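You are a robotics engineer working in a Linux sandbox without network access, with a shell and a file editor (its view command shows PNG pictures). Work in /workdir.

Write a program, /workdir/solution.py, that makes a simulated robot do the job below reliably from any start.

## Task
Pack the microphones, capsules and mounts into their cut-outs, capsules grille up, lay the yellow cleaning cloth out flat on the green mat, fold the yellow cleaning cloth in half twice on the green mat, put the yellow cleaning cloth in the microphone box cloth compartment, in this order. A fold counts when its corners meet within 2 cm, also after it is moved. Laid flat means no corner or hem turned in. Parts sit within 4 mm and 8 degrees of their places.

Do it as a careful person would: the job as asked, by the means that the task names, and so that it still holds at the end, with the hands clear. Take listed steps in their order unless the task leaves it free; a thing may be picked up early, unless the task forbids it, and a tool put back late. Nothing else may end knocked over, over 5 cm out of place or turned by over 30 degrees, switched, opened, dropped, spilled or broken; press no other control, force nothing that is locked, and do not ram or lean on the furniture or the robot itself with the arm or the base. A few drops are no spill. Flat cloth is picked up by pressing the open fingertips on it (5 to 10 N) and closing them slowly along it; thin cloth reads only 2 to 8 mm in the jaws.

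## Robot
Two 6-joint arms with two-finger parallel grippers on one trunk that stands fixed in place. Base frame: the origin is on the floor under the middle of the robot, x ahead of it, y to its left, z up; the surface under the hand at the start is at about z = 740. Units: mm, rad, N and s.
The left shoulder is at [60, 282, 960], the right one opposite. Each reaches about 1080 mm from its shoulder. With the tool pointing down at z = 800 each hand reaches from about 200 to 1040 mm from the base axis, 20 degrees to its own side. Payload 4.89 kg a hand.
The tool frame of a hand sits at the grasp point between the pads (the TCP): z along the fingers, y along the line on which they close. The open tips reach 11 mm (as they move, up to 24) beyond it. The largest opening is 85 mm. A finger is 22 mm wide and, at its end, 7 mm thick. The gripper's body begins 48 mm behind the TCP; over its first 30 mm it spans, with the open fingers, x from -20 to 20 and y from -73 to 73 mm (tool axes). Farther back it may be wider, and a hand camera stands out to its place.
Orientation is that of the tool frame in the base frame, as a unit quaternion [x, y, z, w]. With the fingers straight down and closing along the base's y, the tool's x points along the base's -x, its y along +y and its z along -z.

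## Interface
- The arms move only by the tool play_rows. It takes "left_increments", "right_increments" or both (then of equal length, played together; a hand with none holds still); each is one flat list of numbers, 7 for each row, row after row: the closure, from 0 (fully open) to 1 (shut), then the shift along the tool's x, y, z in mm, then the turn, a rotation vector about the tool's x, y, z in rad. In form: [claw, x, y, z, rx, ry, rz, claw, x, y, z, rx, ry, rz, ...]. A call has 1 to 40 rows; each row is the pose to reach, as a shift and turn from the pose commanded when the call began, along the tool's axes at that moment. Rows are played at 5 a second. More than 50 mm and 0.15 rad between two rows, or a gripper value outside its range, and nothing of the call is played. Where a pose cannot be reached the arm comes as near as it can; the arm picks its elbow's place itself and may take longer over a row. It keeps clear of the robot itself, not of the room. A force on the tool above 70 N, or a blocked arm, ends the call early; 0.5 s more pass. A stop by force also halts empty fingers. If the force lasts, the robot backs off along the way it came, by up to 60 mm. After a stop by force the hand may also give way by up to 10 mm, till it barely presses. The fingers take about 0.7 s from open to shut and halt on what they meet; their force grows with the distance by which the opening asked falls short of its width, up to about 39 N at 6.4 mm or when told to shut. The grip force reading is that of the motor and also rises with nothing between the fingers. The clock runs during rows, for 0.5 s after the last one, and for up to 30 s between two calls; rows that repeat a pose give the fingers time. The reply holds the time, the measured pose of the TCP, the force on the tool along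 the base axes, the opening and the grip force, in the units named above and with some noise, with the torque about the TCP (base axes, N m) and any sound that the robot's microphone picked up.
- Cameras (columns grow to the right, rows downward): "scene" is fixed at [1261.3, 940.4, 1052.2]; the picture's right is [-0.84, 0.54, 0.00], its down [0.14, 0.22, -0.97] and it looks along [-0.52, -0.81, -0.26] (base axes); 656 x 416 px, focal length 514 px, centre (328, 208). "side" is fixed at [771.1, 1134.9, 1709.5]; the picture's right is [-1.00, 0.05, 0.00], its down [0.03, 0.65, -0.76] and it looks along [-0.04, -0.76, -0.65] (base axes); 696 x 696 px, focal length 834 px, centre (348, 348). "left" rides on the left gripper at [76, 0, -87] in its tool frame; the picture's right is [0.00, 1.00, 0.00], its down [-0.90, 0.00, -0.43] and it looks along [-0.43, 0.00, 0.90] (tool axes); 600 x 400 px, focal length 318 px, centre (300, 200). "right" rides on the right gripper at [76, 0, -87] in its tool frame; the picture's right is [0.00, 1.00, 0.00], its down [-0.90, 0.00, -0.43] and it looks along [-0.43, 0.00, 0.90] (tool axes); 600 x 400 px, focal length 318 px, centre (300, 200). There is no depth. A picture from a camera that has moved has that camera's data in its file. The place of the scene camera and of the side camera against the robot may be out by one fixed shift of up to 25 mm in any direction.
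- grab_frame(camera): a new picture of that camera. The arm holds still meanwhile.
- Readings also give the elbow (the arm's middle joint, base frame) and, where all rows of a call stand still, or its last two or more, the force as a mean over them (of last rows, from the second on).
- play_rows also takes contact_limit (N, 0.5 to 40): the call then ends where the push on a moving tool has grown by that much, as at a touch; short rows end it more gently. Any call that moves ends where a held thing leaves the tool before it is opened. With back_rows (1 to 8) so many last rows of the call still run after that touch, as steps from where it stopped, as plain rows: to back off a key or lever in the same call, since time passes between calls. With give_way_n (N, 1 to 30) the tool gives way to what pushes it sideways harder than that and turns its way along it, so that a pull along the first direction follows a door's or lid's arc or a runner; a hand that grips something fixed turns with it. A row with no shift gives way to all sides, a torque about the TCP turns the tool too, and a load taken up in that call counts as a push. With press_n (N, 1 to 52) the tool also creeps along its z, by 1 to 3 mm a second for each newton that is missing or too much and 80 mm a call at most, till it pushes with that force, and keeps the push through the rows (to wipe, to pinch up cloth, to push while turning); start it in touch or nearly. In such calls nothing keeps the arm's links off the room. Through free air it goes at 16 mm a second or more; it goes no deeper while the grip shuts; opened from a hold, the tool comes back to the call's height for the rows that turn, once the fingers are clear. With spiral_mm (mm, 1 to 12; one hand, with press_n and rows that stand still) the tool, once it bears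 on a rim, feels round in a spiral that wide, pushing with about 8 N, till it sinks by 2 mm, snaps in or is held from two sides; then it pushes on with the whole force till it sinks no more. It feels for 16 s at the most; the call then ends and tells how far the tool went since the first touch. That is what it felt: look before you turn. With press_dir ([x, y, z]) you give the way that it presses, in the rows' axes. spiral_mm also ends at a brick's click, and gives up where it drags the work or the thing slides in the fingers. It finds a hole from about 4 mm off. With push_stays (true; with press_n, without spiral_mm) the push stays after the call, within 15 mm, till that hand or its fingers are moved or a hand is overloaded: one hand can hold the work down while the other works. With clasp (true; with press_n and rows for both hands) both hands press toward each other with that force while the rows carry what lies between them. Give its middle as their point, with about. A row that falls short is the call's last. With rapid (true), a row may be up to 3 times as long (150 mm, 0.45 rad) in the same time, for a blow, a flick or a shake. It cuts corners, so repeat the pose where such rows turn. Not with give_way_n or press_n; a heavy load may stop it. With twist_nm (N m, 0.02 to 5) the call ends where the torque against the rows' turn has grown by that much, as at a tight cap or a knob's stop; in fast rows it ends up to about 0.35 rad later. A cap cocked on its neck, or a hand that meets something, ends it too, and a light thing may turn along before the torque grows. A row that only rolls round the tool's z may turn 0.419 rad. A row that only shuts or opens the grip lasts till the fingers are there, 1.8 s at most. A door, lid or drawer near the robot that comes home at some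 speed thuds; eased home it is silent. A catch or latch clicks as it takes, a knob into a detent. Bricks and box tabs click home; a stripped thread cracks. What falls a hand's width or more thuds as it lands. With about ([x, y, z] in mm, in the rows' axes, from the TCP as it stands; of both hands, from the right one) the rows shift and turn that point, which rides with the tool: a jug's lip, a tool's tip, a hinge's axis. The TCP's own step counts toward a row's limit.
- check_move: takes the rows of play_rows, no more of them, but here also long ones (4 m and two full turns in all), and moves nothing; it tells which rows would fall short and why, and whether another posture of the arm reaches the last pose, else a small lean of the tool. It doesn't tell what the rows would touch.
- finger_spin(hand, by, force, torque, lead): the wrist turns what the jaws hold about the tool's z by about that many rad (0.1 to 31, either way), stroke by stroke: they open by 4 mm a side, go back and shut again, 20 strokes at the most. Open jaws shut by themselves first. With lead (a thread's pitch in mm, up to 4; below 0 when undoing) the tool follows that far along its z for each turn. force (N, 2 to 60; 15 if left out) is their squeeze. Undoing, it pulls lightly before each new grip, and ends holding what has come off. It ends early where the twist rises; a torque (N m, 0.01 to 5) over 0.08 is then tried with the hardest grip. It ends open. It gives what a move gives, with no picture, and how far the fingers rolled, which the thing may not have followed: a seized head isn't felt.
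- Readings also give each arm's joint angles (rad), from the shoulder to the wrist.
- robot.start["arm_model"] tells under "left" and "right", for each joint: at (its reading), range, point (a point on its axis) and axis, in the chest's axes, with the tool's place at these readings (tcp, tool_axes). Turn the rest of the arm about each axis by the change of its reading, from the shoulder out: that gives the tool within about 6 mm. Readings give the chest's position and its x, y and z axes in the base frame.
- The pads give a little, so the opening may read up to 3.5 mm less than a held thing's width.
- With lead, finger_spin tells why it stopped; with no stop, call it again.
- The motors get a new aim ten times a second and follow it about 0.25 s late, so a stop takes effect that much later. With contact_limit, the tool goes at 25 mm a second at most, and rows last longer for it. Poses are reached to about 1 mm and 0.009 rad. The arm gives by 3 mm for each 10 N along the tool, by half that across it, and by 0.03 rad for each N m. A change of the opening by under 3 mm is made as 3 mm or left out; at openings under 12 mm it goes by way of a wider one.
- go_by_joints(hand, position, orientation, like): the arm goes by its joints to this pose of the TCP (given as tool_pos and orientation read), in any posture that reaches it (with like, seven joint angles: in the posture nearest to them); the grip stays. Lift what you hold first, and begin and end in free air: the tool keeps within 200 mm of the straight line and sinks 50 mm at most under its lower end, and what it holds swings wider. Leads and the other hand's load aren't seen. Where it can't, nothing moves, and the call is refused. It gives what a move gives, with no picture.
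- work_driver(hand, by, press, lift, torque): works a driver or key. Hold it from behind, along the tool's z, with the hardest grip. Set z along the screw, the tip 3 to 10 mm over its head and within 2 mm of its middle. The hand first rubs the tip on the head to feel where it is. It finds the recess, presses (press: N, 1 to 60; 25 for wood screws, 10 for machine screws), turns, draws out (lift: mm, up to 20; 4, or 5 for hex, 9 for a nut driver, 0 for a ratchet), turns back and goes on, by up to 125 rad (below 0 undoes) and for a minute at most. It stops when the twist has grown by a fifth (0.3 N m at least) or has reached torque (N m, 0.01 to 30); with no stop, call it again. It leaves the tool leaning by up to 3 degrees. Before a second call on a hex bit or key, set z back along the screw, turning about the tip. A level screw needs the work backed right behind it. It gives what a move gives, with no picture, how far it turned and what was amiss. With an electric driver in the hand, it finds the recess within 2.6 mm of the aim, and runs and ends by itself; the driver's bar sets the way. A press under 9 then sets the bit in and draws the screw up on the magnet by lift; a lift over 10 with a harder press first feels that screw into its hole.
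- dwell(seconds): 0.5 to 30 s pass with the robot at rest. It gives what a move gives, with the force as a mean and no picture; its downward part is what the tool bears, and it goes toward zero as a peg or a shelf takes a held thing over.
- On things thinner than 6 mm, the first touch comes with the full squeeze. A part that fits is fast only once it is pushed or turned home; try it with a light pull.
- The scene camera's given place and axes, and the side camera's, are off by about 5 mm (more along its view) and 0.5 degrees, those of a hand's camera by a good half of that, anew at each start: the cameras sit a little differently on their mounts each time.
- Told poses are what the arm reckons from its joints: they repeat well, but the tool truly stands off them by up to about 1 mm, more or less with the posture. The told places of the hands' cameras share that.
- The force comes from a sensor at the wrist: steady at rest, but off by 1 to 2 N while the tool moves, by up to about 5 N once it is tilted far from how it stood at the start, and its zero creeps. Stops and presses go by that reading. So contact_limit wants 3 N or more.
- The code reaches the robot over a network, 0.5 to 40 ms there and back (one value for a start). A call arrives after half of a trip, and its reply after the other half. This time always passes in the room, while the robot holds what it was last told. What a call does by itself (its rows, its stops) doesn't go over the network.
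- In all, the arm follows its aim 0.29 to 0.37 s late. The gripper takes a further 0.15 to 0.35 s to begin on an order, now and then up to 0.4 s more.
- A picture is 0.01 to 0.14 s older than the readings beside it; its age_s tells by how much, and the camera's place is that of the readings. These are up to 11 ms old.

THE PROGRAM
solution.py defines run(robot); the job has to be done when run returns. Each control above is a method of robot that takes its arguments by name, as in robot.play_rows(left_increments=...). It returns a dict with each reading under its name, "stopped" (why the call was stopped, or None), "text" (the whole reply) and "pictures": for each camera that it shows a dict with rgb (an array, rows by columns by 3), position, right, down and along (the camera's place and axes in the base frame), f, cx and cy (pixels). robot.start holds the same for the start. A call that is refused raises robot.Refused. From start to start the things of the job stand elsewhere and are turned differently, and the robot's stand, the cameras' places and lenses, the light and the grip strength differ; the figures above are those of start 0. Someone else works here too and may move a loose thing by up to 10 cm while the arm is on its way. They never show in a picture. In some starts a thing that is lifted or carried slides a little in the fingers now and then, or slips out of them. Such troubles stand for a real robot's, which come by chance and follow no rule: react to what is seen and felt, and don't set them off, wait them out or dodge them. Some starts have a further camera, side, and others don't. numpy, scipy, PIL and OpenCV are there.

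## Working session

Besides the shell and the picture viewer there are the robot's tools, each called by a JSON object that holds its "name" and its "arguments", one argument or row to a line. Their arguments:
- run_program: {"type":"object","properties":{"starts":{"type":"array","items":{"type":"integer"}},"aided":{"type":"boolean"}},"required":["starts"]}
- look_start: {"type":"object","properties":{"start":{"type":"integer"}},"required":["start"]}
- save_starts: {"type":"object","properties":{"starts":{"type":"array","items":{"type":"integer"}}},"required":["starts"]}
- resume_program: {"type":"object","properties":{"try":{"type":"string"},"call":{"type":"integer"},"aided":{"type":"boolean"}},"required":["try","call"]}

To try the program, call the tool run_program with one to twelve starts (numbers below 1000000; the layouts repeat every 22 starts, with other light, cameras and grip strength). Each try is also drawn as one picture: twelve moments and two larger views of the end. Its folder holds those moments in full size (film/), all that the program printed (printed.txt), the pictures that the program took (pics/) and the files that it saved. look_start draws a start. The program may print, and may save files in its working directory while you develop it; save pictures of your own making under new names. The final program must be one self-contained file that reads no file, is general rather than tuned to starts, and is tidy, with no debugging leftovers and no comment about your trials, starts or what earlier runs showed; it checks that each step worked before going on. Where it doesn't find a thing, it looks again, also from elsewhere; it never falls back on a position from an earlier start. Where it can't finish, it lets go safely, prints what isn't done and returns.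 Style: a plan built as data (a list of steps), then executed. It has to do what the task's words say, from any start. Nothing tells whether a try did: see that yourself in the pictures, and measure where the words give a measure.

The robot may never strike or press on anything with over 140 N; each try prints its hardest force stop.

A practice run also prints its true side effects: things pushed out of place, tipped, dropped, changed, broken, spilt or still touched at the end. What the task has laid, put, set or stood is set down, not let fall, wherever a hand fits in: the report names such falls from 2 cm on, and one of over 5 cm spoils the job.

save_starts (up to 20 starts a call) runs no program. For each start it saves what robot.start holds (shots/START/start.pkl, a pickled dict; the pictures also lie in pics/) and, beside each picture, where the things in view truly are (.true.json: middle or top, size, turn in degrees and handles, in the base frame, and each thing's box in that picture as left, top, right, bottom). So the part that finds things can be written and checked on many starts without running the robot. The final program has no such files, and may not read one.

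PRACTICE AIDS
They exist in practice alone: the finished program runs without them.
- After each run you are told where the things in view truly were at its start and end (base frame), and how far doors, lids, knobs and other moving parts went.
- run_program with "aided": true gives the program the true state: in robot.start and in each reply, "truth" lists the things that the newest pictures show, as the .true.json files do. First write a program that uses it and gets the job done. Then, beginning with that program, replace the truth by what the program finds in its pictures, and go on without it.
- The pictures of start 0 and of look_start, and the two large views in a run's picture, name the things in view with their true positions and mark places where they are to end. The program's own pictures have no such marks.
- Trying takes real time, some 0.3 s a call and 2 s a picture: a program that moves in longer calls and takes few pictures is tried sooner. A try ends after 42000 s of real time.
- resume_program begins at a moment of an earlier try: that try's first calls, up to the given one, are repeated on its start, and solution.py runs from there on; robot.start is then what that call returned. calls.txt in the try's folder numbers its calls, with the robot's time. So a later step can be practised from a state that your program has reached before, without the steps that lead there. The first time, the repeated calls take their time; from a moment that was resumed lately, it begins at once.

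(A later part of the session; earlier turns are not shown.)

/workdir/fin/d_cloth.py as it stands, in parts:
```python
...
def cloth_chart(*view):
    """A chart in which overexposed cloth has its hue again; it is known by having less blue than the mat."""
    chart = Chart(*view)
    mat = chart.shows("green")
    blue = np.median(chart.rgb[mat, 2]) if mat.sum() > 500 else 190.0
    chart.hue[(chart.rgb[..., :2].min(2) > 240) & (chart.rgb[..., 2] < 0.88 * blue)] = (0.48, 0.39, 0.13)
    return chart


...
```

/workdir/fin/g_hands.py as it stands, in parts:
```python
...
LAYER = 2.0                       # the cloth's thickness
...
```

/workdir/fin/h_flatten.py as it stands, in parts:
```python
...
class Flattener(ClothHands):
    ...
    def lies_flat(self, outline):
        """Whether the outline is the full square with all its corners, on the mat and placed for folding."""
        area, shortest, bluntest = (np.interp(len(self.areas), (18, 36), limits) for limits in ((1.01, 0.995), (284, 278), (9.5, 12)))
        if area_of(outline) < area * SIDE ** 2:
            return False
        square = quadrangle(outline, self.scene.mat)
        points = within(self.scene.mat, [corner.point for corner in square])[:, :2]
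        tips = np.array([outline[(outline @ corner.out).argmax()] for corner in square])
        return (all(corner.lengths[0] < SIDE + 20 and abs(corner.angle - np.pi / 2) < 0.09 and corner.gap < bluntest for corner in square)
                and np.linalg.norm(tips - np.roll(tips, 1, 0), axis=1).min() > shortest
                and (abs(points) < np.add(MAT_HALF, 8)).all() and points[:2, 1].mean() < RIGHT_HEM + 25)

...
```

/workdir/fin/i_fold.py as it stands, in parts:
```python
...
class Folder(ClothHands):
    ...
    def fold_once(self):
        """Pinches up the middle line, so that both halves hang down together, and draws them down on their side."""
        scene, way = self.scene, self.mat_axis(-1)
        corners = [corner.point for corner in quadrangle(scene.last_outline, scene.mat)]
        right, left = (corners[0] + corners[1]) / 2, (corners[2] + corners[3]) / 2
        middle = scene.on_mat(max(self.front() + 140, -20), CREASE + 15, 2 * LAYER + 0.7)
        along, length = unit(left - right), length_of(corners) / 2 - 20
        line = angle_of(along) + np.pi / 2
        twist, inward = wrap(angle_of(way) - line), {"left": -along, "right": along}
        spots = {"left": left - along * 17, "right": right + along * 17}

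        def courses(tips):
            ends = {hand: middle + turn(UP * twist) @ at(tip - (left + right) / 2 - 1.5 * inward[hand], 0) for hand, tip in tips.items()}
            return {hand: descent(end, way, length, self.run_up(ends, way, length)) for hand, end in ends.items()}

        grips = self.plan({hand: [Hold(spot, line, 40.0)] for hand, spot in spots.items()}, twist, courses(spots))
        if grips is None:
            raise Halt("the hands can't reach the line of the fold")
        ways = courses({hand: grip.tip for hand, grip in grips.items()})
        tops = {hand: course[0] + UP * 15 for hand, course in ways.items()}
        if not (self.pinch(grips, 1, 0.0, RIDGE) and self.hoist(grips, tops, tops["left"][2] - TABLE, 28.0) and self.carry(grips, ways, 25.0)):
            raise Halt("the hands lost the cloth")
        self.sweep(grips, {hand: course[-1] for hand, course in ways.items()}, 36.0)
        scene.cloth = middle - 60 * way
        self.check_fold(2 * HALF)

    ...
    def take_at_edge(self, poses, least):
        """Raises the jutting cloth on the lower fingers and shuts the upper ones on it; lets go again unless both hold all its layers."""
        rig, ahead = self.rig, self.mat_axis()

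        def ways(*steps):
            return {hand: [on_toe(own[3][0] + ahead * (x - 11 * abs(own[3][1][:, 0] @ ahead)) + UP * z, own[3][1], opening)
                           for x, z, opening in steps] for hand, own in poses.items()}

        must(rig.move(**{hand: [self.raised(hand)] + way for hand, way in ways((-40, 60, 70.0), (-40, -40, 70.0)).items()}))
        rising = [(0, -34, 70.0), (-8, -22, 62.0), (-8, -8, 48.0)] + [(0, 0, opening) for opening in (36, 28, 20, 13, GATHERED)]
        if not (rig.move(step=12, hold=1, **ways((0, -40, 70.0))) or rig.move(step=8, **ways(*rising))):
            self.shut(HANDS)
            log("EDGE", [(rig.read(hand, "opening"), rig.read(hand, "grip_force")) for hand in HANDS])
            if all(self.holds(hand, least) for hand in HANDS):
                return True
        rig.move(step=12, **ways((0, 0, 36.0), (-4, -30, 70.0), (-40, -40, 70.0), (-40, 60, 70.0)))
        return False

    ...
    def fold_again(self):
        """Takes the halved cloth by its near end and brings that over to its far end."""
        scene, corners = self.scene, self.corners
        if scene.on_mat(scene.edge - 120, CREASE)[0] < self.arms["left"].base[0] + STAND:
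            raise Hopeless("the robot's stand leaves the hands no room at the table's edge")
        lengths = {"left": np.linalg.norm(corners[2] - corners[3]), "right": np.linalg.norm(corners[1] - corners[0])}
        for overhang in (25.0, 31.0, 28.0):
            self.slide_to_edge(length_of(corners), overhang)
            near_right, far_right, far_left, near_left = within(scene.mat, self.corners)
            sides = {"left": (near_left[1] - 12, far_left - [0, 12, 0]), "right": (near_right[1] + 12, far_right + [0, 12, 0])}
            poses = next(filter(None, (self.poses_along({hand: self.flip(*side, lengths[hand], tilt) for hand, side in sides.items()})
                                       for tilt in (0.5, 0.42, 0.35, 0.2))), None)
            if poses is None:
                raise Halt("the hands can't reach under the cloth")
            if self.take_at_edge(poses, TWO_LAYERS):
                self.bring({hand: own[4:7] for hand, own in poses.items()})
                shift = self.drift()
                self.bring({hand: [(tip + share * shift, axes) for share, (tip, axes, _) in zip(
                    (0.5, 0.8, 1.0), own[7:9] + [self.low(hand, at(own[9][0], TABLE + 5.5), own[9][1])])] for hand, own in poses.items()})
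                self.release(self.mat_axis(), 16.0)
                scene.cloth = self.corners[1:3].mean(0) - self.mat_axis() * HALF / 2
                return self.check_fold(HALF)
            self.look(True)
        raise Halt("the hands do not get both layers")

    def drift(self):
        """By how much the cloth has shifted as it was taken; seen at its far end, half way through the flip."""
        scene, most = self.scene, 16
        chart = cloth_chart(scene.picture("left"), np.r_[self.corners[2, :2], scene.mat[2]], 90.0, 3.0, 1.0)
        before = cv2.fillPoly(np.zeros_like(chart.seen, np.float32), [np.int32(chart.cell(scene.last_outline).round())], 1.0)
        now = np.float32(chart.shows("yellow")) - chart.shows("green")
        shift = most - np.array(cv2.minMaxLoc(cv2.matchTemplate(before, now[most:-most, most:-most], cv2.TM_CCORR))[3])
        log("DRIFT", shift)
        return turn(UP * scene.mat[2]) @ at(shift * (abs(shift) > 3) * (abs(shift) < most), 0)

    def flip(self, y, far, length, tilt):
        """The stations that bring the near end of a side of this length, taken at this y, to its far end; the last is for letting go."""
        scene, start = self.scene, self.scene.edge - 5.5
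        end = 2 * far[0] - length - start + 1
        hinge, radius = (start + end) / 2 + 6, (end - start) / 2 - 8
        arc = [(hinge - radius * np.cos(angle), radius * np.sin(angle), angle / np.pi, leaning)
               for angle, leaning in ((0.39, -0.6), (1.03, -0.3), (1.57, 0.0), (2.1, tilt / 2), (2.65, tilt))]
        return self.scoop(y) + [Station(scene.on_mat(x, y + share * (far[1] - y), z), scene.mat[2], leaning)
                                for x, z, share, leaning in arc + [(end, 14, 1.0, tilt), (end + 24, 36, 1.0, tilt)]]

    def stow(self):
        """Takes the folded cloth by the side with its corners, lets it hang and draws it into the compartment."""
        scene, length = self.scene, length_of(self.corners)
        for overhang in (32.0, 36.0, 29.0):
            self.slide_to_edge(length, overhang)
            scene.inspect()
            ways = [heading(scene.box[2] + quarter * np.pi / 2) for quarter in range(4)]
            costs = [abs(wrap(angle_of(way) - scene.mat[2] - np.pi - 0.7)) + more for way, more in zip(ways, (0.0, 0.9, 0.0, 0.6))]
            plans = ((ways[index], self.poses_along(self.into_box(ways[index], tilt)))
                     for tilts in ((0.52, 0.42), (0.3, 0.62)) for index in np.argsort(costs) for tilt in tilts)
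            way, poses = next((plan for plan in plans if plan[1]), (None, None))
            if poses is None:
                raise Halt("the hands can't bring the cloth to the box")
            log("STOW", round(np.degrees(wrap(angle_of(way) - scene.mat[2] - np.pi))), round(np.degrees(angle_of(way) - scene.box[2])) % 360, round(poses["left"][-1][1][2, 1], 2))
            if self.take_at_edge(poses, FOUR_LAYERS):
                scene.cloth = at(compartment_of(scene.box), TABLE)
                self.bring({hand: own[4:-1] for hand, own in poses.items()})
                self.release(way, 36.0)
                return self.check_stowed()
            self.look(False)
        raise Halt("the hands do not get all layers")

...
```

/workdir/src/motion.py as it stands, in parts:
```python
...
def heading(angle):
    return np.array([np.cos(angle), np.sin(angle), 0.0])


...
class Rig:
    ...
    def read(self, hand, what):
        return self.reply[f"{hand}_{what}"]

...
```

```bash
cd /workdir && python3 - <<'E'
def sub(f,a,b):
    s=open(f).read(); assert s.count(a)==1,(f,a,s.count(a)); open(f,'w').write(s.replace(a,b))
sub('fin/d_cloth.py','> 500 else 190.0','> 500 else 180.0')
f='fin/i_fold.py'
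sub(f,'''        end = 2 * far[0] - length - start + 1
''','''        end = 2 * far[0] - length - start - 5
''')
sub(f,'''shift * (abs(shift) > 3) * (abs(shift) < most)''','''shift * (abs(shift) > (3, 4)) * (abs(shift) < most)''')
sub(f,'''far_left - [0, 12, 0]), "right": (near_right[1] + 12, far_right + [0, 12, 0])}''','''far_left - [0, 11, 0]), "right": (near_right[1] + 12, far_right + [0, 13, 0])}''')
sub(f,'for overhang in (32.0, 36.0, 29.0):','for overhang in (27.5, 31.0, 25.0):')
sub(f,'''[(0, -34, 70.0), (-8, -22, 62.0), (-8, -8, 48.0)]''','''[(2, -32, 70.0), (-7, -20, 62.0), (-8, -8, 48.0)]''')
sub(f,'''**ways((0, -40, 70.0))) or''','''**ways((2, -40, 70.0))) or''')
sub(f,'''        spots = {"left": left - along * 17, "right": right + along * 17}
''','''        spots = {hand: end + 17 * inward[hand] - 0.8 * LAYER * heading(line) for hand, end in (("left", left), ("right", right))}
''')
sub('fin/h_flatten.py','(18, 36), limits','(12, 32), limits')
E
cat fin/c_kit.py
```

```text
# ---------------------------------------------------------------- the box and its parts

FLOOR, FOAM, RIM = 8.0, 18.0, 28.0            # heights over the table
BOX_HALF, INNER_HALF = (125.0, 170.0), (119.0, 164.0)
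DIVIDER, COMPARTMENT = -40.5, 63.0            # along the box's y
COMPARTMENT_HALF = (119.0, 101.0)
CUT_OUTS = {                                  # x, y, and the yaw of the part's long side
    "microphone": [(-45.4, -78.5, 0.0), (-45.4, -128.5, 0.0)],
    "capsule": [(45.8, -78.5, 0.0), (45.8, -128.5, 0.0)],
    "mount": [(90.8, -73.5, np.pi / 2), (90.8, -133.5, np.pi / 2)],
}
SIZES = {"microphone": (120.0, 20.0, 20.0), "capsule": (21.0, 21.0, 28.0), "mount": (32.0, 20.0, 33.0)}
GROOVES = (1.0, 4.5, 8.5)                     # from a capsule's middle toward its grille


def compartment_of(box):
    return np.r_[placed(box, [0, COMPARTMENT, 0])[:2], box[2]]


def cut_out(box, kind, index):
    x, y, yaw = CUT_OUTS[kind][index]
    return np.r_[placed(box, [x, y, 0])[:2], box[2] + yaw]


def box_outline(filled):
    """The edges of the box's two halves, and of the cut-outs but for the filled ones."""
    points = rectangle((0, -103.4), (118.5, 60.1), 18, 12, (RIM, FOAM), "warm")
    points += rectangle((0, 62.8), (118.5, 100.8), 18, 12, (RIM, FLOOR), "warm")
    for kind, index in itertools.product(CUT_OUTS, (0, 1)):
        middle, half = CUT_OUTS[kind][index][:2], {"microphone": (61.0, 11.1), "mount": (10.4, 16.5)}.get(kind)
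        if (kind, index) not in filled:
            points += rectangle(middle, half, 3, 8, (FOAM, FOAM), "red") if half else circle(middle, 10.8, (FOAM, FOAM), "red")
    return np.array(points)


def find_box(picture, around, half):
    """Rough pose of the box from the colours of its compartment, foam and divider, or None."""
    def pattern(x, y):
        inner = (abs(x) < INNER_HALF[0]) & (abs(y) < INNER_HALF[1])
        rim = (abs(x) < BOX_HALF[0] + 12) & (abs(y) < BOX_HALF[1] + 12) & ~inner
        return [(inner & (y > DIVIDER)) - 2.0 * rim, (inner & (y < DIVIDER)) - 2.0 * rim, 3.0 * (inner & (abs(y - DIVIDER) < 4))]

    return match(picture, around, half, FOAM, ("blue yellow", "grey", "wood"), pattern, 0.4)


Part = namedtuple("Part", "kind pose level size stands")        # the yaw of one that has fallen points to its top


def top_outline(kind, level):
    """The edges of a part's top that show on any ground: grille, stud, or the two ends."""
    top = (level + SIZES[kind][2],) * 2
    if kind == "capsule":
        return np.array(circle((0, 0), 8.6, top, "red"))
    if kind == "mount":
        return np.array(circle((0, 0), 4.8, top, "less red"))
    return np.array(side((59.5, -3), (59.5, 3), 6, top, "less red") + side((-59.5, 3), (-59.5, -3), 6, top, "less red"))


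def level_at(box, point):
    """Height over the table of what a part stands on at this point."""
    x, y, _ = within(box, point)
    if abs(x) > BOX_HALF[0] or abs(y) > BOX_HALF[1]:
        return 0.0
    sunk = any(np.hypot(x - cut[0], y - cut[1]) < 6 for cuts in CUT_OUTS.values() for cut in cuts)
    return FLOOR if sunk or y > DIVIDER else FOAM


def peaks(score, least, apart):
    """The cells of the highest peaks, so far apart."""
    tops, cells = np.float32(score * (score == ndimage.maximum_filter(score, apart))), []
    while tops.max() > least and len(cells) < 8:
        cells.append(cv2.minMaxLoc(tops)[3])
        cv2.circle(tops, cells[-1], apart, 0.0, -1)
    return cells


def large(mask, least):
    return np.any([0 * mask] + blobs(mask, least), axis=0)


def rings(light):
    """For each cell, how clearly the bright ring of a capsule shows round it."""
    x, y = np.meshgrid(*[np.arange(-14, 15)] * 2)
    radius, sector = np.hypot(x, y), np.floor(np.arctan2(y, x) * 4 / np.pi) % 8
    steps = []
    for index in range(8):
        bands = [(sector == index) & (abs(radius - middle) < 0.9) for middle in (9.6, 5.5, 13.0)]
        ring, inside, outside = (cv2.filter2D(light, -1, (band / band.sum()).astype(np.float32)) for band in bands)
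        steps.append(ring - np.maximum(inside, outside))
    return np.sort(steps, axis=0)[1:4].mean(0)


def bars(metal):
    """Cells and directions at which the metal has the shape of a microphone."""
    grid, yaws, scores = np.dstack(np.meshgrid(*[np.arange(-33, 34) * 2.0] * 2)), np.arange(36) * np.pi / 36, []
    for yaw in yaws:
        x, y = np.moveaxis(abs(grid @ turn(UP * yaw)[:2, :2]), 2, 0)
        body, beside = (x < 60) & (y < 7), (x < 60) & (abs(y - 14) < 2)
        scores.append(cv2.filter2D(np.float32(metal[::2, ::2]), -1, np.float32(body / body.sum() - 0.5 * beside / beside.sum())))
    cells = np.argwhere(metal)[:, ::-1]
    for peak in peaks(np.max(scores, axis=0), 0.6, 8):
        local = (cells - np.multiply(peak, 2)) @ turn(UP * yaws[np.argmax([score[peak[::-1]] for score in scores])])[:2, :2]
        cell, size, degrees = cv2.minAreaRect(np.float32(cells[(abs(local) < (68, 14)).all(1)]))
        yield cell, np.radians(degrees + 90 * (size[1] > size[0]))


def studs(chart, light, compartment):
    """Cells at which the stud of a mount shows: a bright spot on dark ground that is brass, or gleams in the compartment."""
    brass = ndimage.binary_opening(chart.shows("brass") & (light > 1.2), np.ones((2, 2)))
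    gleam = (chart.hue[..., 0] - chart.hue[..., 2] < 0.15) & (light > 1.4) & (compartment | ndimage.binary_dilation(brass, iterations=7))
    glow = ndimage.gaussian_filter(np.minimum(light, 2.2) * (brass | gleam) + 1.5 * brass, 3.0)
    return peaks(glow * (ndimage.uniform_filter(np.float32(chart.seen & (light < 1.25)), 25) > 0.5), 0.8, 21)


def mount_pose(picture, middle, level, on_blue):
    """The pose round this stud at which the base's edges and the bright ends of the cross-bolt show best."""
    base = np.array(rectangle((0, 0), (15.8, 9.8), 2, 3, (level + 0.5, level + 13.5), "cool" if on_blue else "blue"))
    red = cv2.blur(picture["rgb"][..., 0].astype(np.float32), (5, 5))
    poses, edges, bolts = [np.r_[middle[:2], yaw] for yaw in np.arange(24) * np.pi / 24], [], []
    for pose in poses:
        points, pixels, _, _ = find_edges(picture, base, pose, 3)
        edges.append((np.linalg.norm(project(picture, placed(pose, points)) - pixels, axis=1) < 1.5).sum())
        bolts.append(sample(red, project(picture, placed(pose, [[[0, -8, level + 23], [0, 8, level + 23]]]))).min())
    pose = poses[np.argmax(np.array(edges) + (4.0 if on_blue else 30.0) * np.array(bolts) / max(max(bolts), 1.0))]
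    return fit_outline([picture], np.r_[top_outline("mount", level), base], pose, (3, 2))[0] if on_blue else pose


def find_parts(picture, box, packed):
    """The packed parts and those that the picture shows in or beside the box; metal that is nothing else is a fallen capsule."""
    chart = Chart(picture, box, 290.0, FLOOR + 24.0, 1.0)
    local = within(box, chart.points)
    inner = chart.seen & (abs(local[..., :2]) < INNER_HALF).all(2)
    if inner.sum() < 1000:
        return []
    grey, foam = abs(chart.hue[..., 0] - chart.hue[..., 2] - 0.04) < 0.1, inner & (local[..., 1] < DIVIDER)
    light = np.float32(chart.rgb[..., 0] / np.median(chart.rgb[..., :2][inner]) * chart.seen)
    if (foam & grey).any():
        light[foam] /= max(np.median(light[foam & grey]), 1.0)
    metal = ndimage.binary_opening(ndimage.binary_closing(grey & (light > 1.3), np.ones((4, 4))), np.ones((4, 4)))
    metal &= inner | ~large(metal & ~inner, 3500)
    parts = [Part(kind, cut_out(box, kind, index), FLOOR, SIZES[kind], True) for kind, index in packed]
    disc = np.hypot(*np.mgrid[-6:7, -6:7]) < 6.5

    def guesses():
        yield from (("microphone", cell, box[2] + yaw, True) for cell, yaw in bars(metal))
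        yield from (("capsule", cell, 0.0, True) for cell in peaks(rings(light) * np.where(inner, 2.5, 1.0), 0.3, 11))
        rest = np.all([metal, inner] + [gap_to(part, chart.points) > 4 for part in parts], axis=0)
        for blob in blobs(ndimage.binary_opening(rest, disc), 200):
            yield "capsule", np.argwhere(blob).mean(0)[::-1], 0.0, False
        apart = ~ndimage.binary_dilation(large(ndimage.binary_opening(metal, disc), 500), iterations=4)
        yield from (("mount", cell, 0.0, True) for cell in studs(chart, light * apart, inner & (local[..., 1] > DIVIDER + 8)))

    for kind, cell, yaw, stands in guesses():
        pixel, height = project(picture, chart.point(cell)), SIZES[kind][2] if stands and kind != "microphone" else 15.0
        level = level_at(box, on_level(picture, pixel, TABLE + FLOOR + height))
        middle = on_level(picture, pixel, TABLE + level + height)
        if any(gap_to(part, middle) < 5 for part in parts):
            continue
        pose, share, _ = fit_outline([picture], top_outline(kind, level), np.r_[middle[:2], yaw], (5, 3, 2))
        if kind == "microphone":
            pose = np.r_[(middle + (share > 0.45) * heading(yaw) * (heading(yaw) @ at(pose - middle, 0)))[:2], yaw]
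        elif kind == "mount":
            pose = mount_pose(picture, pose if share > 0.3 else middle, level, level == FLOOR and within(box, middle)[1] > DIVIDER)
        elif not stands:
            pose = np.r_[middle[:2], yaw]
        least = 0.8 if kind == "capsule" and stands else 0.45 if level == 0.0 else 0.0
        if share >= least:
            parts.append(Part(kind, pose, level, SIZES[kind], stands))
    return parts


def examine_capsule(picture, part):
    """How a fallen capsule lies: its grooves are toward the grille, and without any in sight it stands on its grille."""
    middle, level = part.pose, part.level
    chart = Chart(picture, np.r_[middle[:2], 0.0], 30.0, level + 17.0, 0.5)
    light = chart.rgb[..., 0] / np.percentile(chart.rgb[50:71, 50:71, 0], 60)
    lines, metal = cv2.morphologyEx(light, cv2.MORPH_BLACKHAT, np.ones((7, 7))), np.clip(2 * light - 0.6, 0, 1)
    grid, fits = np.dstack(np.meshgrid(*[np.arange(-40, 41) * chart.scale] * 2)), []
    for yaw in np.radians(np.arange(0, 360, 5)):
        x, y = np.moveaxis(grid @ turn(UP * yaw)[:2, :2], 2, 0)
        beyond = np.maximum(abs(x) - 14, abs(y) - 10.5)
        grooves = (abs(x[..., None] - GROOVES).min(2) < 0.7) & (abs(y) < 7)
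        ruled, shaped = (cv2.matchTemplate(np.float32(image), np.float32(more / more.sum() - less / less.sum()), cv2.TM_CCORR) for image, more, less in (
            (lines, grooves, (beyond < -3) & ~grooves), (metal, beyond < 0, abs(beyond - 2) < 2)))
        _, top, _, cell = cv2.minMaxLoc(2 * ruled + shaped)
        fits.append((top, ruled[cell[::-1]], *chart.point(np.add(cell, 40))[:2], yaw))
    _, ruled, *pose = max(fits)
    log("capsule?", np.round(max(fits)[:2], 2).tolist())
    if ruled > 0.06:
        pose[:2] = on_level(picture, project(picture, at(pose, TABLE + chart.height)), TABLE + level + 14)[:2]
        return Part("capsule", np.array(pose), level, (28.0, 21.0, 21.0), False)
    bottom = np.array(circle((0, 0), 10.2, (level + 28.0,) * 2, "less red"))
    return Part("capsule", fit_outline([picture], bottom, np.r_[middle[:2], 0.0])[0], level, SIZES["capsule"], False)


def examine_mount(picture, part):
    """Whether a mount stands or how it lies, by the attitude about its stud in which its dark base shows best."""
    chart = Chart(picture, part.pose, 18.0, part.level + SIZES["mount"][2], 0.5)
    brass = chart.shows("brass") & (chart.rgb[..., 0] > np.percentile(chart.rgb[..., 0], 80))
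    brass = blobs(ndimage.binary_closing(brass, np.ones((11, 11))), 30)
    pixel = project(picture, chart.points[brass[0]].mean(0) if brass else chart.points.mean((0, 1)))
    corners, shifts = (np.array(list(itertools.product(*each)), float) for each in (((-16, 16), (-10, 10), (-30.5, -17)), [(-2, 0, 2)] * 2))
    blue, fits = cv2.blur(picture["rgb"][..., 2].astype(np.float32), (2, 2)) + 1, []
    for tilt, roll, yaw in itertools.product((0.0, 0.5, np.pi / 2, 2.05), (0.0, np.pi / 2), np.radians(np.arange(0, 360, 7.5))):
        offsets = corners @ (turn(UP * yaw) @ turn([0, tilt, 0]) @ turn(UP * roll)).T
        stud = on_level(picture, pixel, TABLE + part.level - offsets[:, 2].min())
        hull = cv2.convexHull(np.float32(project(picture, stud + offsets)))[:, 0]
        sides = np.roll(hull, -1, 0) - hull
        lengths, rim = np.linalg.norm(sides, axis=1), hull + np.linspace(0.1, 0.9, 6)[:, None, None] * sides
        inside, outside = (sample(blue, shifts[:, None] + (rim + out * sides[:, ::-1] * [1, -1] / lengths[:, None]).reshape(-1, 2))
                           for out in (-2.5, 2.5))
        darker = np.average(np.clip(1 - inside / outside, -0.1, 0.35), 1, np.tile(lengths, 6)).max()
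        fits.append((darker + 0.03 * (tilt == 0), tilt, roll, yaw, *(stud + offsets.mean(0))[:2], *stud[:2]))
    _, tilt, roll, yaw, *points = max(fits)
    log("mount?", [round(max(f[0] for f in fits if f[1] == t), 2) for t in (0.0, 0.5, np.pi / 2, 2.05)], roll > 0)
    base, stud = np.reshape(points, (2, 2))
    if tilt < 1:
        return part._replace(pose=np.r_[(base + stud) / 2, yaw + roll]) if tilt else part
    return Part("mount", np.r_[base + 9.5 * heading(yaw)[:2], yaw], part.level, (33.0, 32.0, 20.0) if roll else (33.0, 20.0, 32.0), False)


def clearance(points, pose, half):
    """Distance of the points from a rectangle, negative inside."""
    excess = abs(within(pose, points)[..., :2]) - half
    return np.linalg.norm(np.maximum(excess, 0), axis=-1) + np.minimum(excess.max(-1), 0)


def gap_to(part, points):
    return clearance(points, part.pose, np.divide(part.size[:2], 2))


def room_at_box(box, balls):
    """The least gap between these balls (x, y, z, radius) and the box's walls or its packed half."""
    points, foam = balls[:, :3], np.r_[placed(box, [0, -103, 0])[:2], box[2]]
    solids = [(abs(clearance(points, box, np.add(INNER_HALF, 3))) - 3, RIM), (clearance(points, foam, (119, 65)), FLOOR + SIZES["mount"][2])]
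    return min((np.hypot(np.maximum(aside, 0), np.maximum(points[:, 2] - TABLE - top, 0)) - balls[:, 3]).min() for aside, top in solids)
```

```bash
cd /workdir && cat fin/f_pack.py
```

```text
# ---------------------------------------------------------------- packing

GRIP_HEIGHT = {"microphone": 8.0, "capsule": 13.0, "mount": 15.5}     # fingertips over the part's underside
GRIP_WIDTH = {"microphone": 20.0, "capsule": 21.0, "mount": 12.0}
CARRY = 46.0                      # a carried part's underside over the table
LEAST_ROOM = 2.5                  # for the fingers beside a part
PROBES = [(0, 0), (1, 0), (-1, 0), (0, 1), (0, -1), (1, 1), (-1, -1), (1, -1), (-1, 1), (2, 0), (-2, 0), (0, 2), (0, -2)]
UNTIPPED = [(lean, lean) for lean in sorted(np.arange(-0.5, 0.51, 0.05), key=abs)]      # the hand's leans, first and last
TIPPED = {0.0: [(-0.79, 0.52)], np.pi: [(0.52, -0.79)]}                                 # by its yaw against the part's
QUARTERS = [(-55, 15), (55, 15), (55, -95), (-55, -95), (55, 110), (-55, 110)]          # of the box, for closer looks

Grasp = namedtuple("Grasp", "hand yaw last_yaw lean last_lean shift")


def width_of(part):
    return GRIP_WIDTH[part.kind] if part.stands else part.size[1]


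def fingertips(part, grasp):
    """The pose in which the fingertips take the part; one that has fallen, low down and near its foot."""
    x, z = (0.0, GRIP_HEIGHT[part.kind]) if part.stands else (9.5 - part.size[0] / 2, 2.0)
    tip = placed(part.pose, [x, 0, part.level + z + 11 * abs(np.sin(grasp.lean))])
    return tip + grasp.shift * heading(grasp.yaw), tool_down(grasp.yaw, grasp.lean)


class Packer:
    """Moves the parts into their cut-outs, and the box over the table."""

    def __init__(self, scene):
        self.scene, self.rig, self.arms = scene, scene.rig, scene.arms
        self.home = None

    def cut_out(self, kind, index):
        return cut_out(self.scene.box, kind, index)

    def parts_in(self, picture):
        return find_parts(picture, self.scene.box, self.scene.packed)

    def free_spot(self, part, others):
        """The pose on the compartment's floor with the most room round the part; a fallen one points to the nearer arm."""
        box, reach = self.scene.box, max(part.size[0] / 2 - 17, 0)
        spots = placed(box, [[(x + share * reach, y, 0) for share in (0, -1, -0.5, 0.5, 1)]
                             for x in range(-90, 91, 10) for y in range(-10, 141, 10)])
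        rooms = np.min([-clearance(spots, compartment_of(box), COMPARTMENT_HALF)] + [gap_to(other, spots) for other in others], axis=(0, 2))
        arm = self.arms[self.scene.nearer_hand(box)]
        spot = spots[np.argmax(np.minimum(rooms, 55) - 0.05 * np.linalg.norm(spots[:, 0] - arm.base, axis=1)), 0]
        return np.r_[spot[:2], box[2] if part.stands else arm.bearing(spot) + np.pi]

    def room(self, points, others):
        """The least gap between these points and the walls and parts that reach up to them."""
        box = self.scene.box
        x, y, z = within(box, points).T
        solids = [(gap_to(other, points), other.level + other.size[2]) for other in others]
        solids += [(abs(clearance(points, box, np.add(INNER_HALF, 3))) - 3, RIM),
                   (np.where(abs(x) < INNER_HALF[0], abs(y - DIVIDER) - 3, np.inf), RIM)]
        return min(np.min(gaps[z < top + 1], initial=20.0) for gaps, top in solids)

    def finger_room(self, part, grasp, others):
        """The gap that is left beside the fingers when they touch the part."""
        tip, axes = fingertips(part, grasp)
        corners = [(x, side * (width_of(part) / 2 + 9.5 - z / 10), z) for x in (-11, 0, 11) for side in (-1, 1) for z in (0, -12, -24)]
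        return self.room(tip + corners @ axes.T, others)

    def plan_grasp(self, part, goal, others):
        """The best way to take the part to the goal. A microphone keeps the way that its head points; a fallen part is tipped up."""
        circle_of_yaws, sides = np.radians(np.arange(0, 360, 15)), (0.0, np.pi)
        if not part.stands:
            ways = [(part.pose[2] + side, yaw, TIPPED[side], 0.0) for side in sides for yaw in circle_of_yaws]
            ways += [(part.pose[2] + side, goal[2] + side, UNTIPPED, 12.0) for side in sides]
        elif part.kind == "capsule":
            ways = [(yaw, yaw + more, UNTIPPED, 0.0) for yaw in circle_of_yaws for more in (0.0, 0.5, -0.5, 1.0, -1.0)]
        else:
            ways = [(part.pose[2] + first, goal[2] + second, UNTIPPED, 0.0) for first in sides for second in sides]
        tips, choices = (at(part.pose, TABLE + 16), at(goal, TABLE + 16)), []
        for (hand, arm), (*yaws, options, cost) in itertools.product(self.arms.items(), ways):
            leans = next((leans for leans in options if all(arm.reaches(tip + UP * rise, tool_down(yaw, lean), 6.0)
                                                            for tip, yaw, lean in zip(tips, yaws, leans) for rise in (0, 60))), None)
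            if leans is None:
                continue
            rolls = [arm.posture(tip, tool_down(yaw, lean))[1] for tip, yaw, lean in zip(tips, yaws, leans)]
            cost += (6 * abs(leans[0]) + 0.5 * abs(rolls[1] - rolls[0]) + 0.1 * np.abs(rolls).sum() + 0.1 * (hand == "right")
                     + 0.8 * (hand not in self.scene.errors) + 5.0 * (part.kind == "microphone" and np.cos(yaws[1] - yaws[0]) < 0))
            for shift in (0.0, 22.0, -22.0) if part.kind == "microphone" else (0.0,):
                grasp = Grasp(hand, *yaws, *leans, shift)
                room = self.finger_room(part, grasp, others)
                choices.append((cost + 0.1 * abs(shift) + 0.5 * max(0.0, 8.0 - room) + 30 * (room < LEAST_ROOM), grasp))
        if not choices:
            raise Halt(f"the {part.kind} is out of reach")
        return min(choices)[1]

    def seated(self, picture, kind, index):
        """Whether the picture shows the part's top just where it is when the part sits in this cut-out."""
        goal = self.cut_out(kind, index)
        pose, share, _ = fit_outline([picture], top_outline(kind, FLOOR), goal, (4, 3, 2))
        marks = {"microphone": [(x, 0) for x in range(-40, 41, 10)], "mount": [(0, 0), (2, 0), (-2, 0)],
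                 "capsule": [9.6 * heading(angle)[:2] for angle in np.arange(12) * np.pi / 6]}[kind]
        top = project(picture, placed(pose, [[(*mark, FLOOR + SIZES[kind][2]) for mark in marks]]))
        foam = project(picture, placed(self.scene.box, [[(x, -103.5, FOAM) for x in range(-100, 101, 10)]]))
        red = picture["rgb"][..., 0].astype(np.float32)
        glow = np.median(sample(red, top)) / np.median(sample(red, foam)[in_sight(picture, foam)])
        log("seated?", kind, index, (pose - goal)[:2], round(share, 2), round(glow, 2))
        ends_blurred = kind == "microphone" and picture["position"][2] > TABLE + 260
        return np.linalg.norm((pose - goal)[:2]) < 2.5 and (share > (0.55 if kind == "microphone" else 0.6) or ends_blurred) and glow > 1.3

    def search(self, kind, index, attempt):
        """The loose part of this kind that is nearest to its cut-out, or None; the other parts; and whether it was examined."""
        scene, goal = self.scene, self.cut_out(kind, index)
        looks = [partial(scene.inspect, attempt)] + [partial(self.look_closely, placed(scene.box, [*spot, 0]), 260) for spot in QUARTERS]
        for look in looks:
            parts = self.parts_in(look())
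            for part in sorted(parts[len(scene.packed):], key=lambda part: np.linalg.norm((part.pose - goal)[:2])):
                others = [other for other in parts if other is not part]
                if part.kind != kind:
                    continue
                if not attempt and part.stands and clearance(at(part.pose, 0), compartment_of(scene.box), COMPARTMENT_HALF) < 0:
                    return part, others, False
                part, others = self.examine(part, others)
                if part:
                    return part, others, True
        return None, [], False

    def look_closely(self, point, height):
        hand = self.scene.nearer_hand(point)
        self.scene.calibrate(hand)
        return self.scene.look(hand, point, height)

    def examine(self, part, others):
        """The part as a close look from above shows it, standing or fallen, or None; and the other parts."""
        picture = self.look_closely(part.pose, 200)
        seen = self.parts_in(picture)[len(self.scene.packed):]
        found = next((each for each in seen if each.kind == part.kind and np.linalg.norm((each.pose - part.pose)[:2]) < 20), None)
        if found is None:
            return None, others
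        others = [each for each in others + seen if gap_to(found, at(each.pose, 0)) > 4]
        if part.kind == "mount":
            return examine_mount(picture, found), others
        return (found if found.stands else examine_capsule(picture, found)), others

    def pack(self, kind, index):
        """Brings a part into this cut-out. After a failed try it looks closer; what has fallen is stood up, what is hemmed in is nudged."""
        tried = []
        while (kind, index) not in self.scene.packed:
            part, others, examined = self.search(kind, index, len(tried))
            if part is None or len(tried) == 14:
                raise Halt(f"no {kind} goes into this cut-out" if part else f"no loose {kind} is to be seen")
            tried.append(part.pose)
            goal = self.cut_out(kind, index) if part.stands else self.free_spot(part, others)
            grasp = self.plan_grasp(part, goal, others)
            stuck = sum(np.linalg.norm((pose - part.pose)[:2]) < 3 for pose in tried) % 3 == 0
            log("PART", kind, within(self.scene.box, at(part.pose, 0))[:2], round(np.degrees(wrap(part.pose[2] - self.scene.box[2]))), part.level, part.size, part.stands, np.round([*grasp[1:], self.finger_room(part, grasp, others)], 2).tolist())
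            if stuck or self.finger_room(part, grasp, others) < LEAST_ROOM:
                self.nudge(part, others)
            elif part.stands:
                self.transfer(part, index, others, examined)
            elif self.take(part, grasp, others):
                self.set_down(grasp, goal)

    def check(self):
        """Looks whether all parts still sit in their cut-outs; those that don't count as unpacked again."""
        doubtful = set(self.scene.packed)
        for attempt in range(4):
            picture = self.scene.inspect(attempt)
            doubtful = {place for place in doubtful if not self.seated(picture, *place)}
            if not doubtful:
                return
        self.scene.packed -= doubtful
        raise Halt("a part has left its cut-out")

    def transfer(self, part, index, others, examined):
        """One try at bringing the part into its cut-out. If it doesn't go in, it is set down where there is room."""
        kind, scene = part.kind, self.scene
        places = [(kind, each) for each in (0, 1) if np.linalg.norm((part.pose - self.cut_out(kind, each))[:2]) < 3.5]
        for _ in range(3):
            grasp = self.plan_grasp(part, self.cut_out(kind, index), others)
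            scene.calibrate(grasp.hand)
            scene.go(grasp.hand, at(part.pose, TABLE + HOVER + part.level - FLOOR), tool_down(grasp.yaw, grasp.lean))
            picture = scene.picture(grasp.hand)
            if not scene.track_box(picture):
                return
            if places and self.seated(picture, *places[0]):
                return scene.packed.update(places)
            near = [seen.pose for seen in self.parts_in(picture) if seen.kind == kind and seen.stands
                    and np.linalg.norm((seen.pose - part.pose)[:2]) < (3 if examined else 15)] + [part.pose] * examined
            if not near:
                return
            twist = 0.0 if kind == "capsule" else wrap(near[0][2] - part.pose[2], np.pi)
            part, grasp = part._replace(pose=np.r_[near[0][:2], part.pose[2] + twist]), grasp._replace(yaw=grasp.yaw + twist)
            if abs(twist) < 0.15:
                break
        hand, arm, last_yaw = grasp.hand, self.arms[grasp.hand], grasp.last_yaw - scene.box[2]
        if not self.take(part, grasp, others):
            return
        ahead, grip = heading(grasp.yaw) @ (arm.tip - at(part.pose, 0)), arm.tip[2] - TABLE - part.level

        def seat(height):
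            yaw = last_yaw + scene.box[2]
            return at(self.cut_out(kind, index), TABLE + height + grip) + ahead * heading(yaw), tool_down(yaw, grasp.lean)

        stopped = self.rig.move(step=22, hold=2, **{hand: [(at(arm.tip, TABLE + CARRY + grip),), seat(CARRY)]})
        if self.rig.read(hand, "opening") < GRIP_WIDTH[kind] - 5:
            log("lost it")
            return self.let_go(hand, 30.0)
        if stopped or not (scene.track_box(scene.picture(hand))
                           and self.insert(hand, *seat(FLOOR), max(0.0, FOAM - FLOOR + 0.5 - GRIP_HEIGHT[kind]))):
            log("put back")
            return self.set_down(grasp, self.free_spot(part, others))
        self.let_go(hand, GRIP_WIDTH[kind] + 9)
        scene.go(hand, at(self.cut_out(kind, index), TABLE + HOVER), arm.axes)
        picture = scene.picture(hand)
        if scene.track_box(picture) and self.seated(picture, kind, index):
            scene.packed.add((kind, index))

    def take(self, part, grasp, others):
        (tip, axes), room = fingertips(part, grasp), self.finger_room(part, grasp, others)
        if not part.stands:
            self.scene.go(grasp.hand, at(tip, TABLE + HOVER), axes)
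        log("grasp", part.kind, grasp.hand, np.degrees([grasp.yaw, grasp.lean]), round(room, 1), within(self.scene.box, tip))
        return self.grasp(grasp.hand, tip, axes, width_of(part) + np.clip(1.2 * room, 3.5, 16), width_of(part))

    def grasp(self, hand, tip, axes, opening, width):
        """Comes down from above, at most to the first touch, and shuts the fingers; True if they then hold a thing of this width."""
        rig, arm = self.rig, self.arms[hand]
        must(rig.move(step=8, hold=1, **{hand: [(at(tip, max(tip[2] + 29, TABLE + 52)), axes, opening)]}))
        arm.sync(rig.reply)
        rig.move(hold=1, options={"contact_limit": 5}, **{hand: [(tip, axes)]})
        if arm.tip[2] < tip[2] + 11:
            rig.move(**{hand: [(None, None, 0.0)]})
            arm.sync(rig.reply)
            if abs(rig.read(hand, "opening") - width) < 2.5:
                return True
        self.let_go(hand, opening)
        return False

    def set_down(self, grasp, spot):
        """Sets the held part down on this spot of the compartment's floor, by touch."""
        hand, axes = grasp.hand, tool_down(grasp.last_yaw, grasp.last_lean)
        arm, opening = self.arms[hand], self.rig.read(hand, "opening")
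        spot = at(spot, TABLE + FLOOR) + grasp.shift * heading(grasp.last_yaw)
        self.rig.move(step=22, **{hand: [(at(arm.tip, TABLE + 70),), (at(spot, TABLE + 70), axes), (spot + UP * 36,)]})
        self.rig.move(step=2, options={"contact_limit": 4}, **{hand: [(spot + UP * (1 + 11 * abs(np.sin(grasp.last_lean))),)]})
        self.let_go(hand, opening + 12)

    def nudge(self, part, others):
        """Strokes the part's top with the shut fingertips, so that it rolls or slides away from what is nearest to it."""
        half = np.divide(part.size[:2], 2)
        outline = placed(part.pose, [(x, y, part.level + 5) for x in np.linspace(-half[0], half[0], 9) for y in (-half[1], half[1])])
        ways = [heading(part.pose[2] + angle) for angle in np.radians([90, -90, 60, -60, 120, -120, 30, -30, 150, -150, 0, 180])]
        way = max(ways, key=lambda way: sum(self.room(outline + step * way, others) for step in (3, 8)))
        hand, top = self.scene.nearer_hand(part.pose), at(part.pose, TABLE + 62) + 2 * way
        arm = self.arms[hand]
        log("NUDGE", within(self.scene.box, top), round(np.degrees(wrap(angle_of(way) - self.scene.box[2]))))
        self.scene.go(hand, top, tool_down(arm.bearing(top) + wrap(angle_of(way) - arm.bearing(top), np.pi)), 0.0)
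        if self.rig.move(step=2, options={"contact_limit": 3}, **{hand: [(at(top, TABLE + part.level + 12),)]}):
            self.rig.move(step=3, **{hand: [(arm.tip + 16 * way - 1.5 * UP,), (arm.tip + 28 * way + UP,)]})
        self.let_go(hand, 0.0)

    def insert(self, hand, tip, axes, shy):
        """Lowers the held part into its cut-out, feeling round for it; tells whether it went in."""
        arm, depth = self.arms[hand], FOAM - FLOOR
        self.rig.move(step=10, hold=2, options={"contact_limit": 5}, **{hand: [(tip + UP * (depth + 4), axes)]})
        arm.sync(self.rig.reply)
        for x, y in PROBES:
            goal = tip + 0.9 * (x * unit(at(axes[:, 0], 0)) + y * axes[:, 1])
            if x or y:
                self.rig.move(hold=1, **{hand: [(arm.tip + UP * 2.5,), (at(goal, arm.tip[2] + 2.5), axes)]})
            self.rig.move(step=1.2, options={"contact_limit": 3.5}, **{hand: [(at(goal, arm.tip[2] - 0.5), axes), (goal + UP * shy,)]})
            log("probe", x, y, np.array(self.rig.read(hand, "tool_pos")) + TIP * axes[:, 2] - tip, self.rig.read(hand, "ft_torque"))
            if arm.tip[2] - tip[2] < depth - 3.5:
                return True
        return False

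    def let_go(self, hand, opening):
        arm = self.arms[hand]
        self.rig.move(**{hand: [(None, None, opening)]})
        self.rig.move(step=15, **{hand: [(at(arm.tip, max(arm.tip[2], TABLE + 55)),)]})

    # ------------------------------------------------------------ moving the box

    def parking(self):
        """The nearest pose for the box, over bare table, that leaves the mat free and the compartment within reach."""
        scene, bare = self.scene, False
        for y in (-500, -230):
            chart, seen = bare_table(scene.look("right", scene.on_mat(100, y), 520, scene.mat[2] + np.pi / 2), scene.mat, scene.box)
            bare = bare | seen
        solid = ndimage.binary_opening(~bare, np.ones((2, 1))) | ndimage.binary_opening(~bare, np.ones((1, 2)))
        room = np.float32(chart.scale * ndimage.distance_transform_edt(~ndimage.binary_propagation(solid, mask=~bare)))
        rim = np.array(rectangle((0, 0), BOX_HALF, 0, 25, (0, 0), "red"))[:, :3] * [1, 1, 0]
        shifts = np.array([scene.on_mat(x, y) - scene.on_mat(0, 0) for x in range(-300, 451, 15) for y in range(-330, 100, 8)])

        def swept(points, twist, share=1.0):
            return placed(scene.box + [0, 0, twist], points) + share * shifts[:, None]

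        def crowding(rims, margin):
            return 20 * np.maximum(margin - sample(room, chart.cell(rims)), 0).sum(1)

        choices = []
        for twist in np.radians(np.arange(-90, 91, 5)):
            turning = [placed(scene.box + [0, 0, share * twist], rim) for share in (0.25, 0.5, 0.75, 1.0)]
            cost = (np.linalg.norm(shifts, axis=1) + 200 * abs(twist) + crowding(turning, 7).sum()
                    + sum(crowding(swept(rim, twist, share), margin) for share, margin in ((0.33, 9), (0.67, 14), (1.0, 14))))
            x, y, _ = np.moveaxis(within(scene.mat, swept(rim, twist)), 2, 0)
            cost += 10 * np.maximum(np.minimum(y + 238, 250 - x), 0).max(1)
            middle = swept([[0, COMPARTMENT, 0]], twist)[:, 0, :2]
            cost += 3 * sum(np.maximum(np.linalg.norm(middle - self.arms[hand].base[:2], axis=1) - reach, 0)
                            for hand, reach in zip(HANDS, (740, 820)))
            choices.append((cost.min(), *shifts[cost.argmin(), :2], twist))
        log("parking", within(scene.mat, at(scene.box + min(choices)[1:], 0))[:2], np.array(min(choices)) * [1, 1, 1, 57.3])
        return scene.box + min(choices)[1:]

    def slide_box(self, goal, tolerance, turn_first):
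        """Slides the box by its divider to this pose; it is turned on the spot, before or after that."""
        scene = self.scene

        def pose(box):
            return placed(box, [0, DIVIDER, FOAM + 2.5 + 11 * abs(np.sin(lean))]), tool_down(box[2] + side, lean)

        for attempt in range(6):
            scene.inspect(attempt)
            goal = np.r_[goal[:2], scene.box[2] + wrap(goal[2] - scene.box[2])]
            log("box miss", np.linalg.norm((goal - scene.box)[:2]), np.degrees(goal[2] - scene.box[2]))
            if np.linalg.norm((goal - scene.box)[:2]) + 150 * abs(goal[2] - scene.box[2]) < tolerance:
                return
            between = np.r_[scene.box[:2], goal[2]] if turn_first else np.r_[goal[:2], scene.box[2]]
            path, choices = np.r_[np.linspace(scene.box, between, 4), np.linspace(between, goal, 4)[1:]], []
            for (hand, arm), side, lean in itertools.product(self.arms.items(), (0, np.pi), np.arange(-0.5, 0.51, 0.05)):
                poses = [pose(box) for box in path]
                rolls = np.array([arm.posture(*each)[1] for each in poses])
                if np.ptp(rolls) < 2.5 and all(arm.reaches(tip + UP * rise, axes, 6) for tip, axes in poses for rise in (0, 55)):
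                    choices.append((6 * abs(lean) + 0.1 * abs(rolls).max() + 0.8 * (hand not in scene.errors), hand, side, lean))
            if not choices:
                break
            _, hand, side, lean = min(choices)
            tip, axes = pose(scene.box)
            scene.go(hand, at(tip, TABLE + HOVER), axes)
            if hand in scene.errors and not scene.track_box(scene.picture(hand)):
                continue
            if self.grasp(hand, *pose(scene.box), 24.0, 4.5):
                self.rig.move(step=12, hold=1, **{hand: [pose(box) for box in path[1:]]})
                scene.box = goal
                self.let_go(hand, 24.0)
        raise Halt("the box does not come to its place")

    def park_box(self):
        self.scene.inspect()
        if self.home is None:
            self.home = self.scene.box
        self.slide_box(self.parking(), 15.0, True)

    def return_box(self):
        if self.home is not None:
            self.slide_box(self.home, 8.0, False)
```

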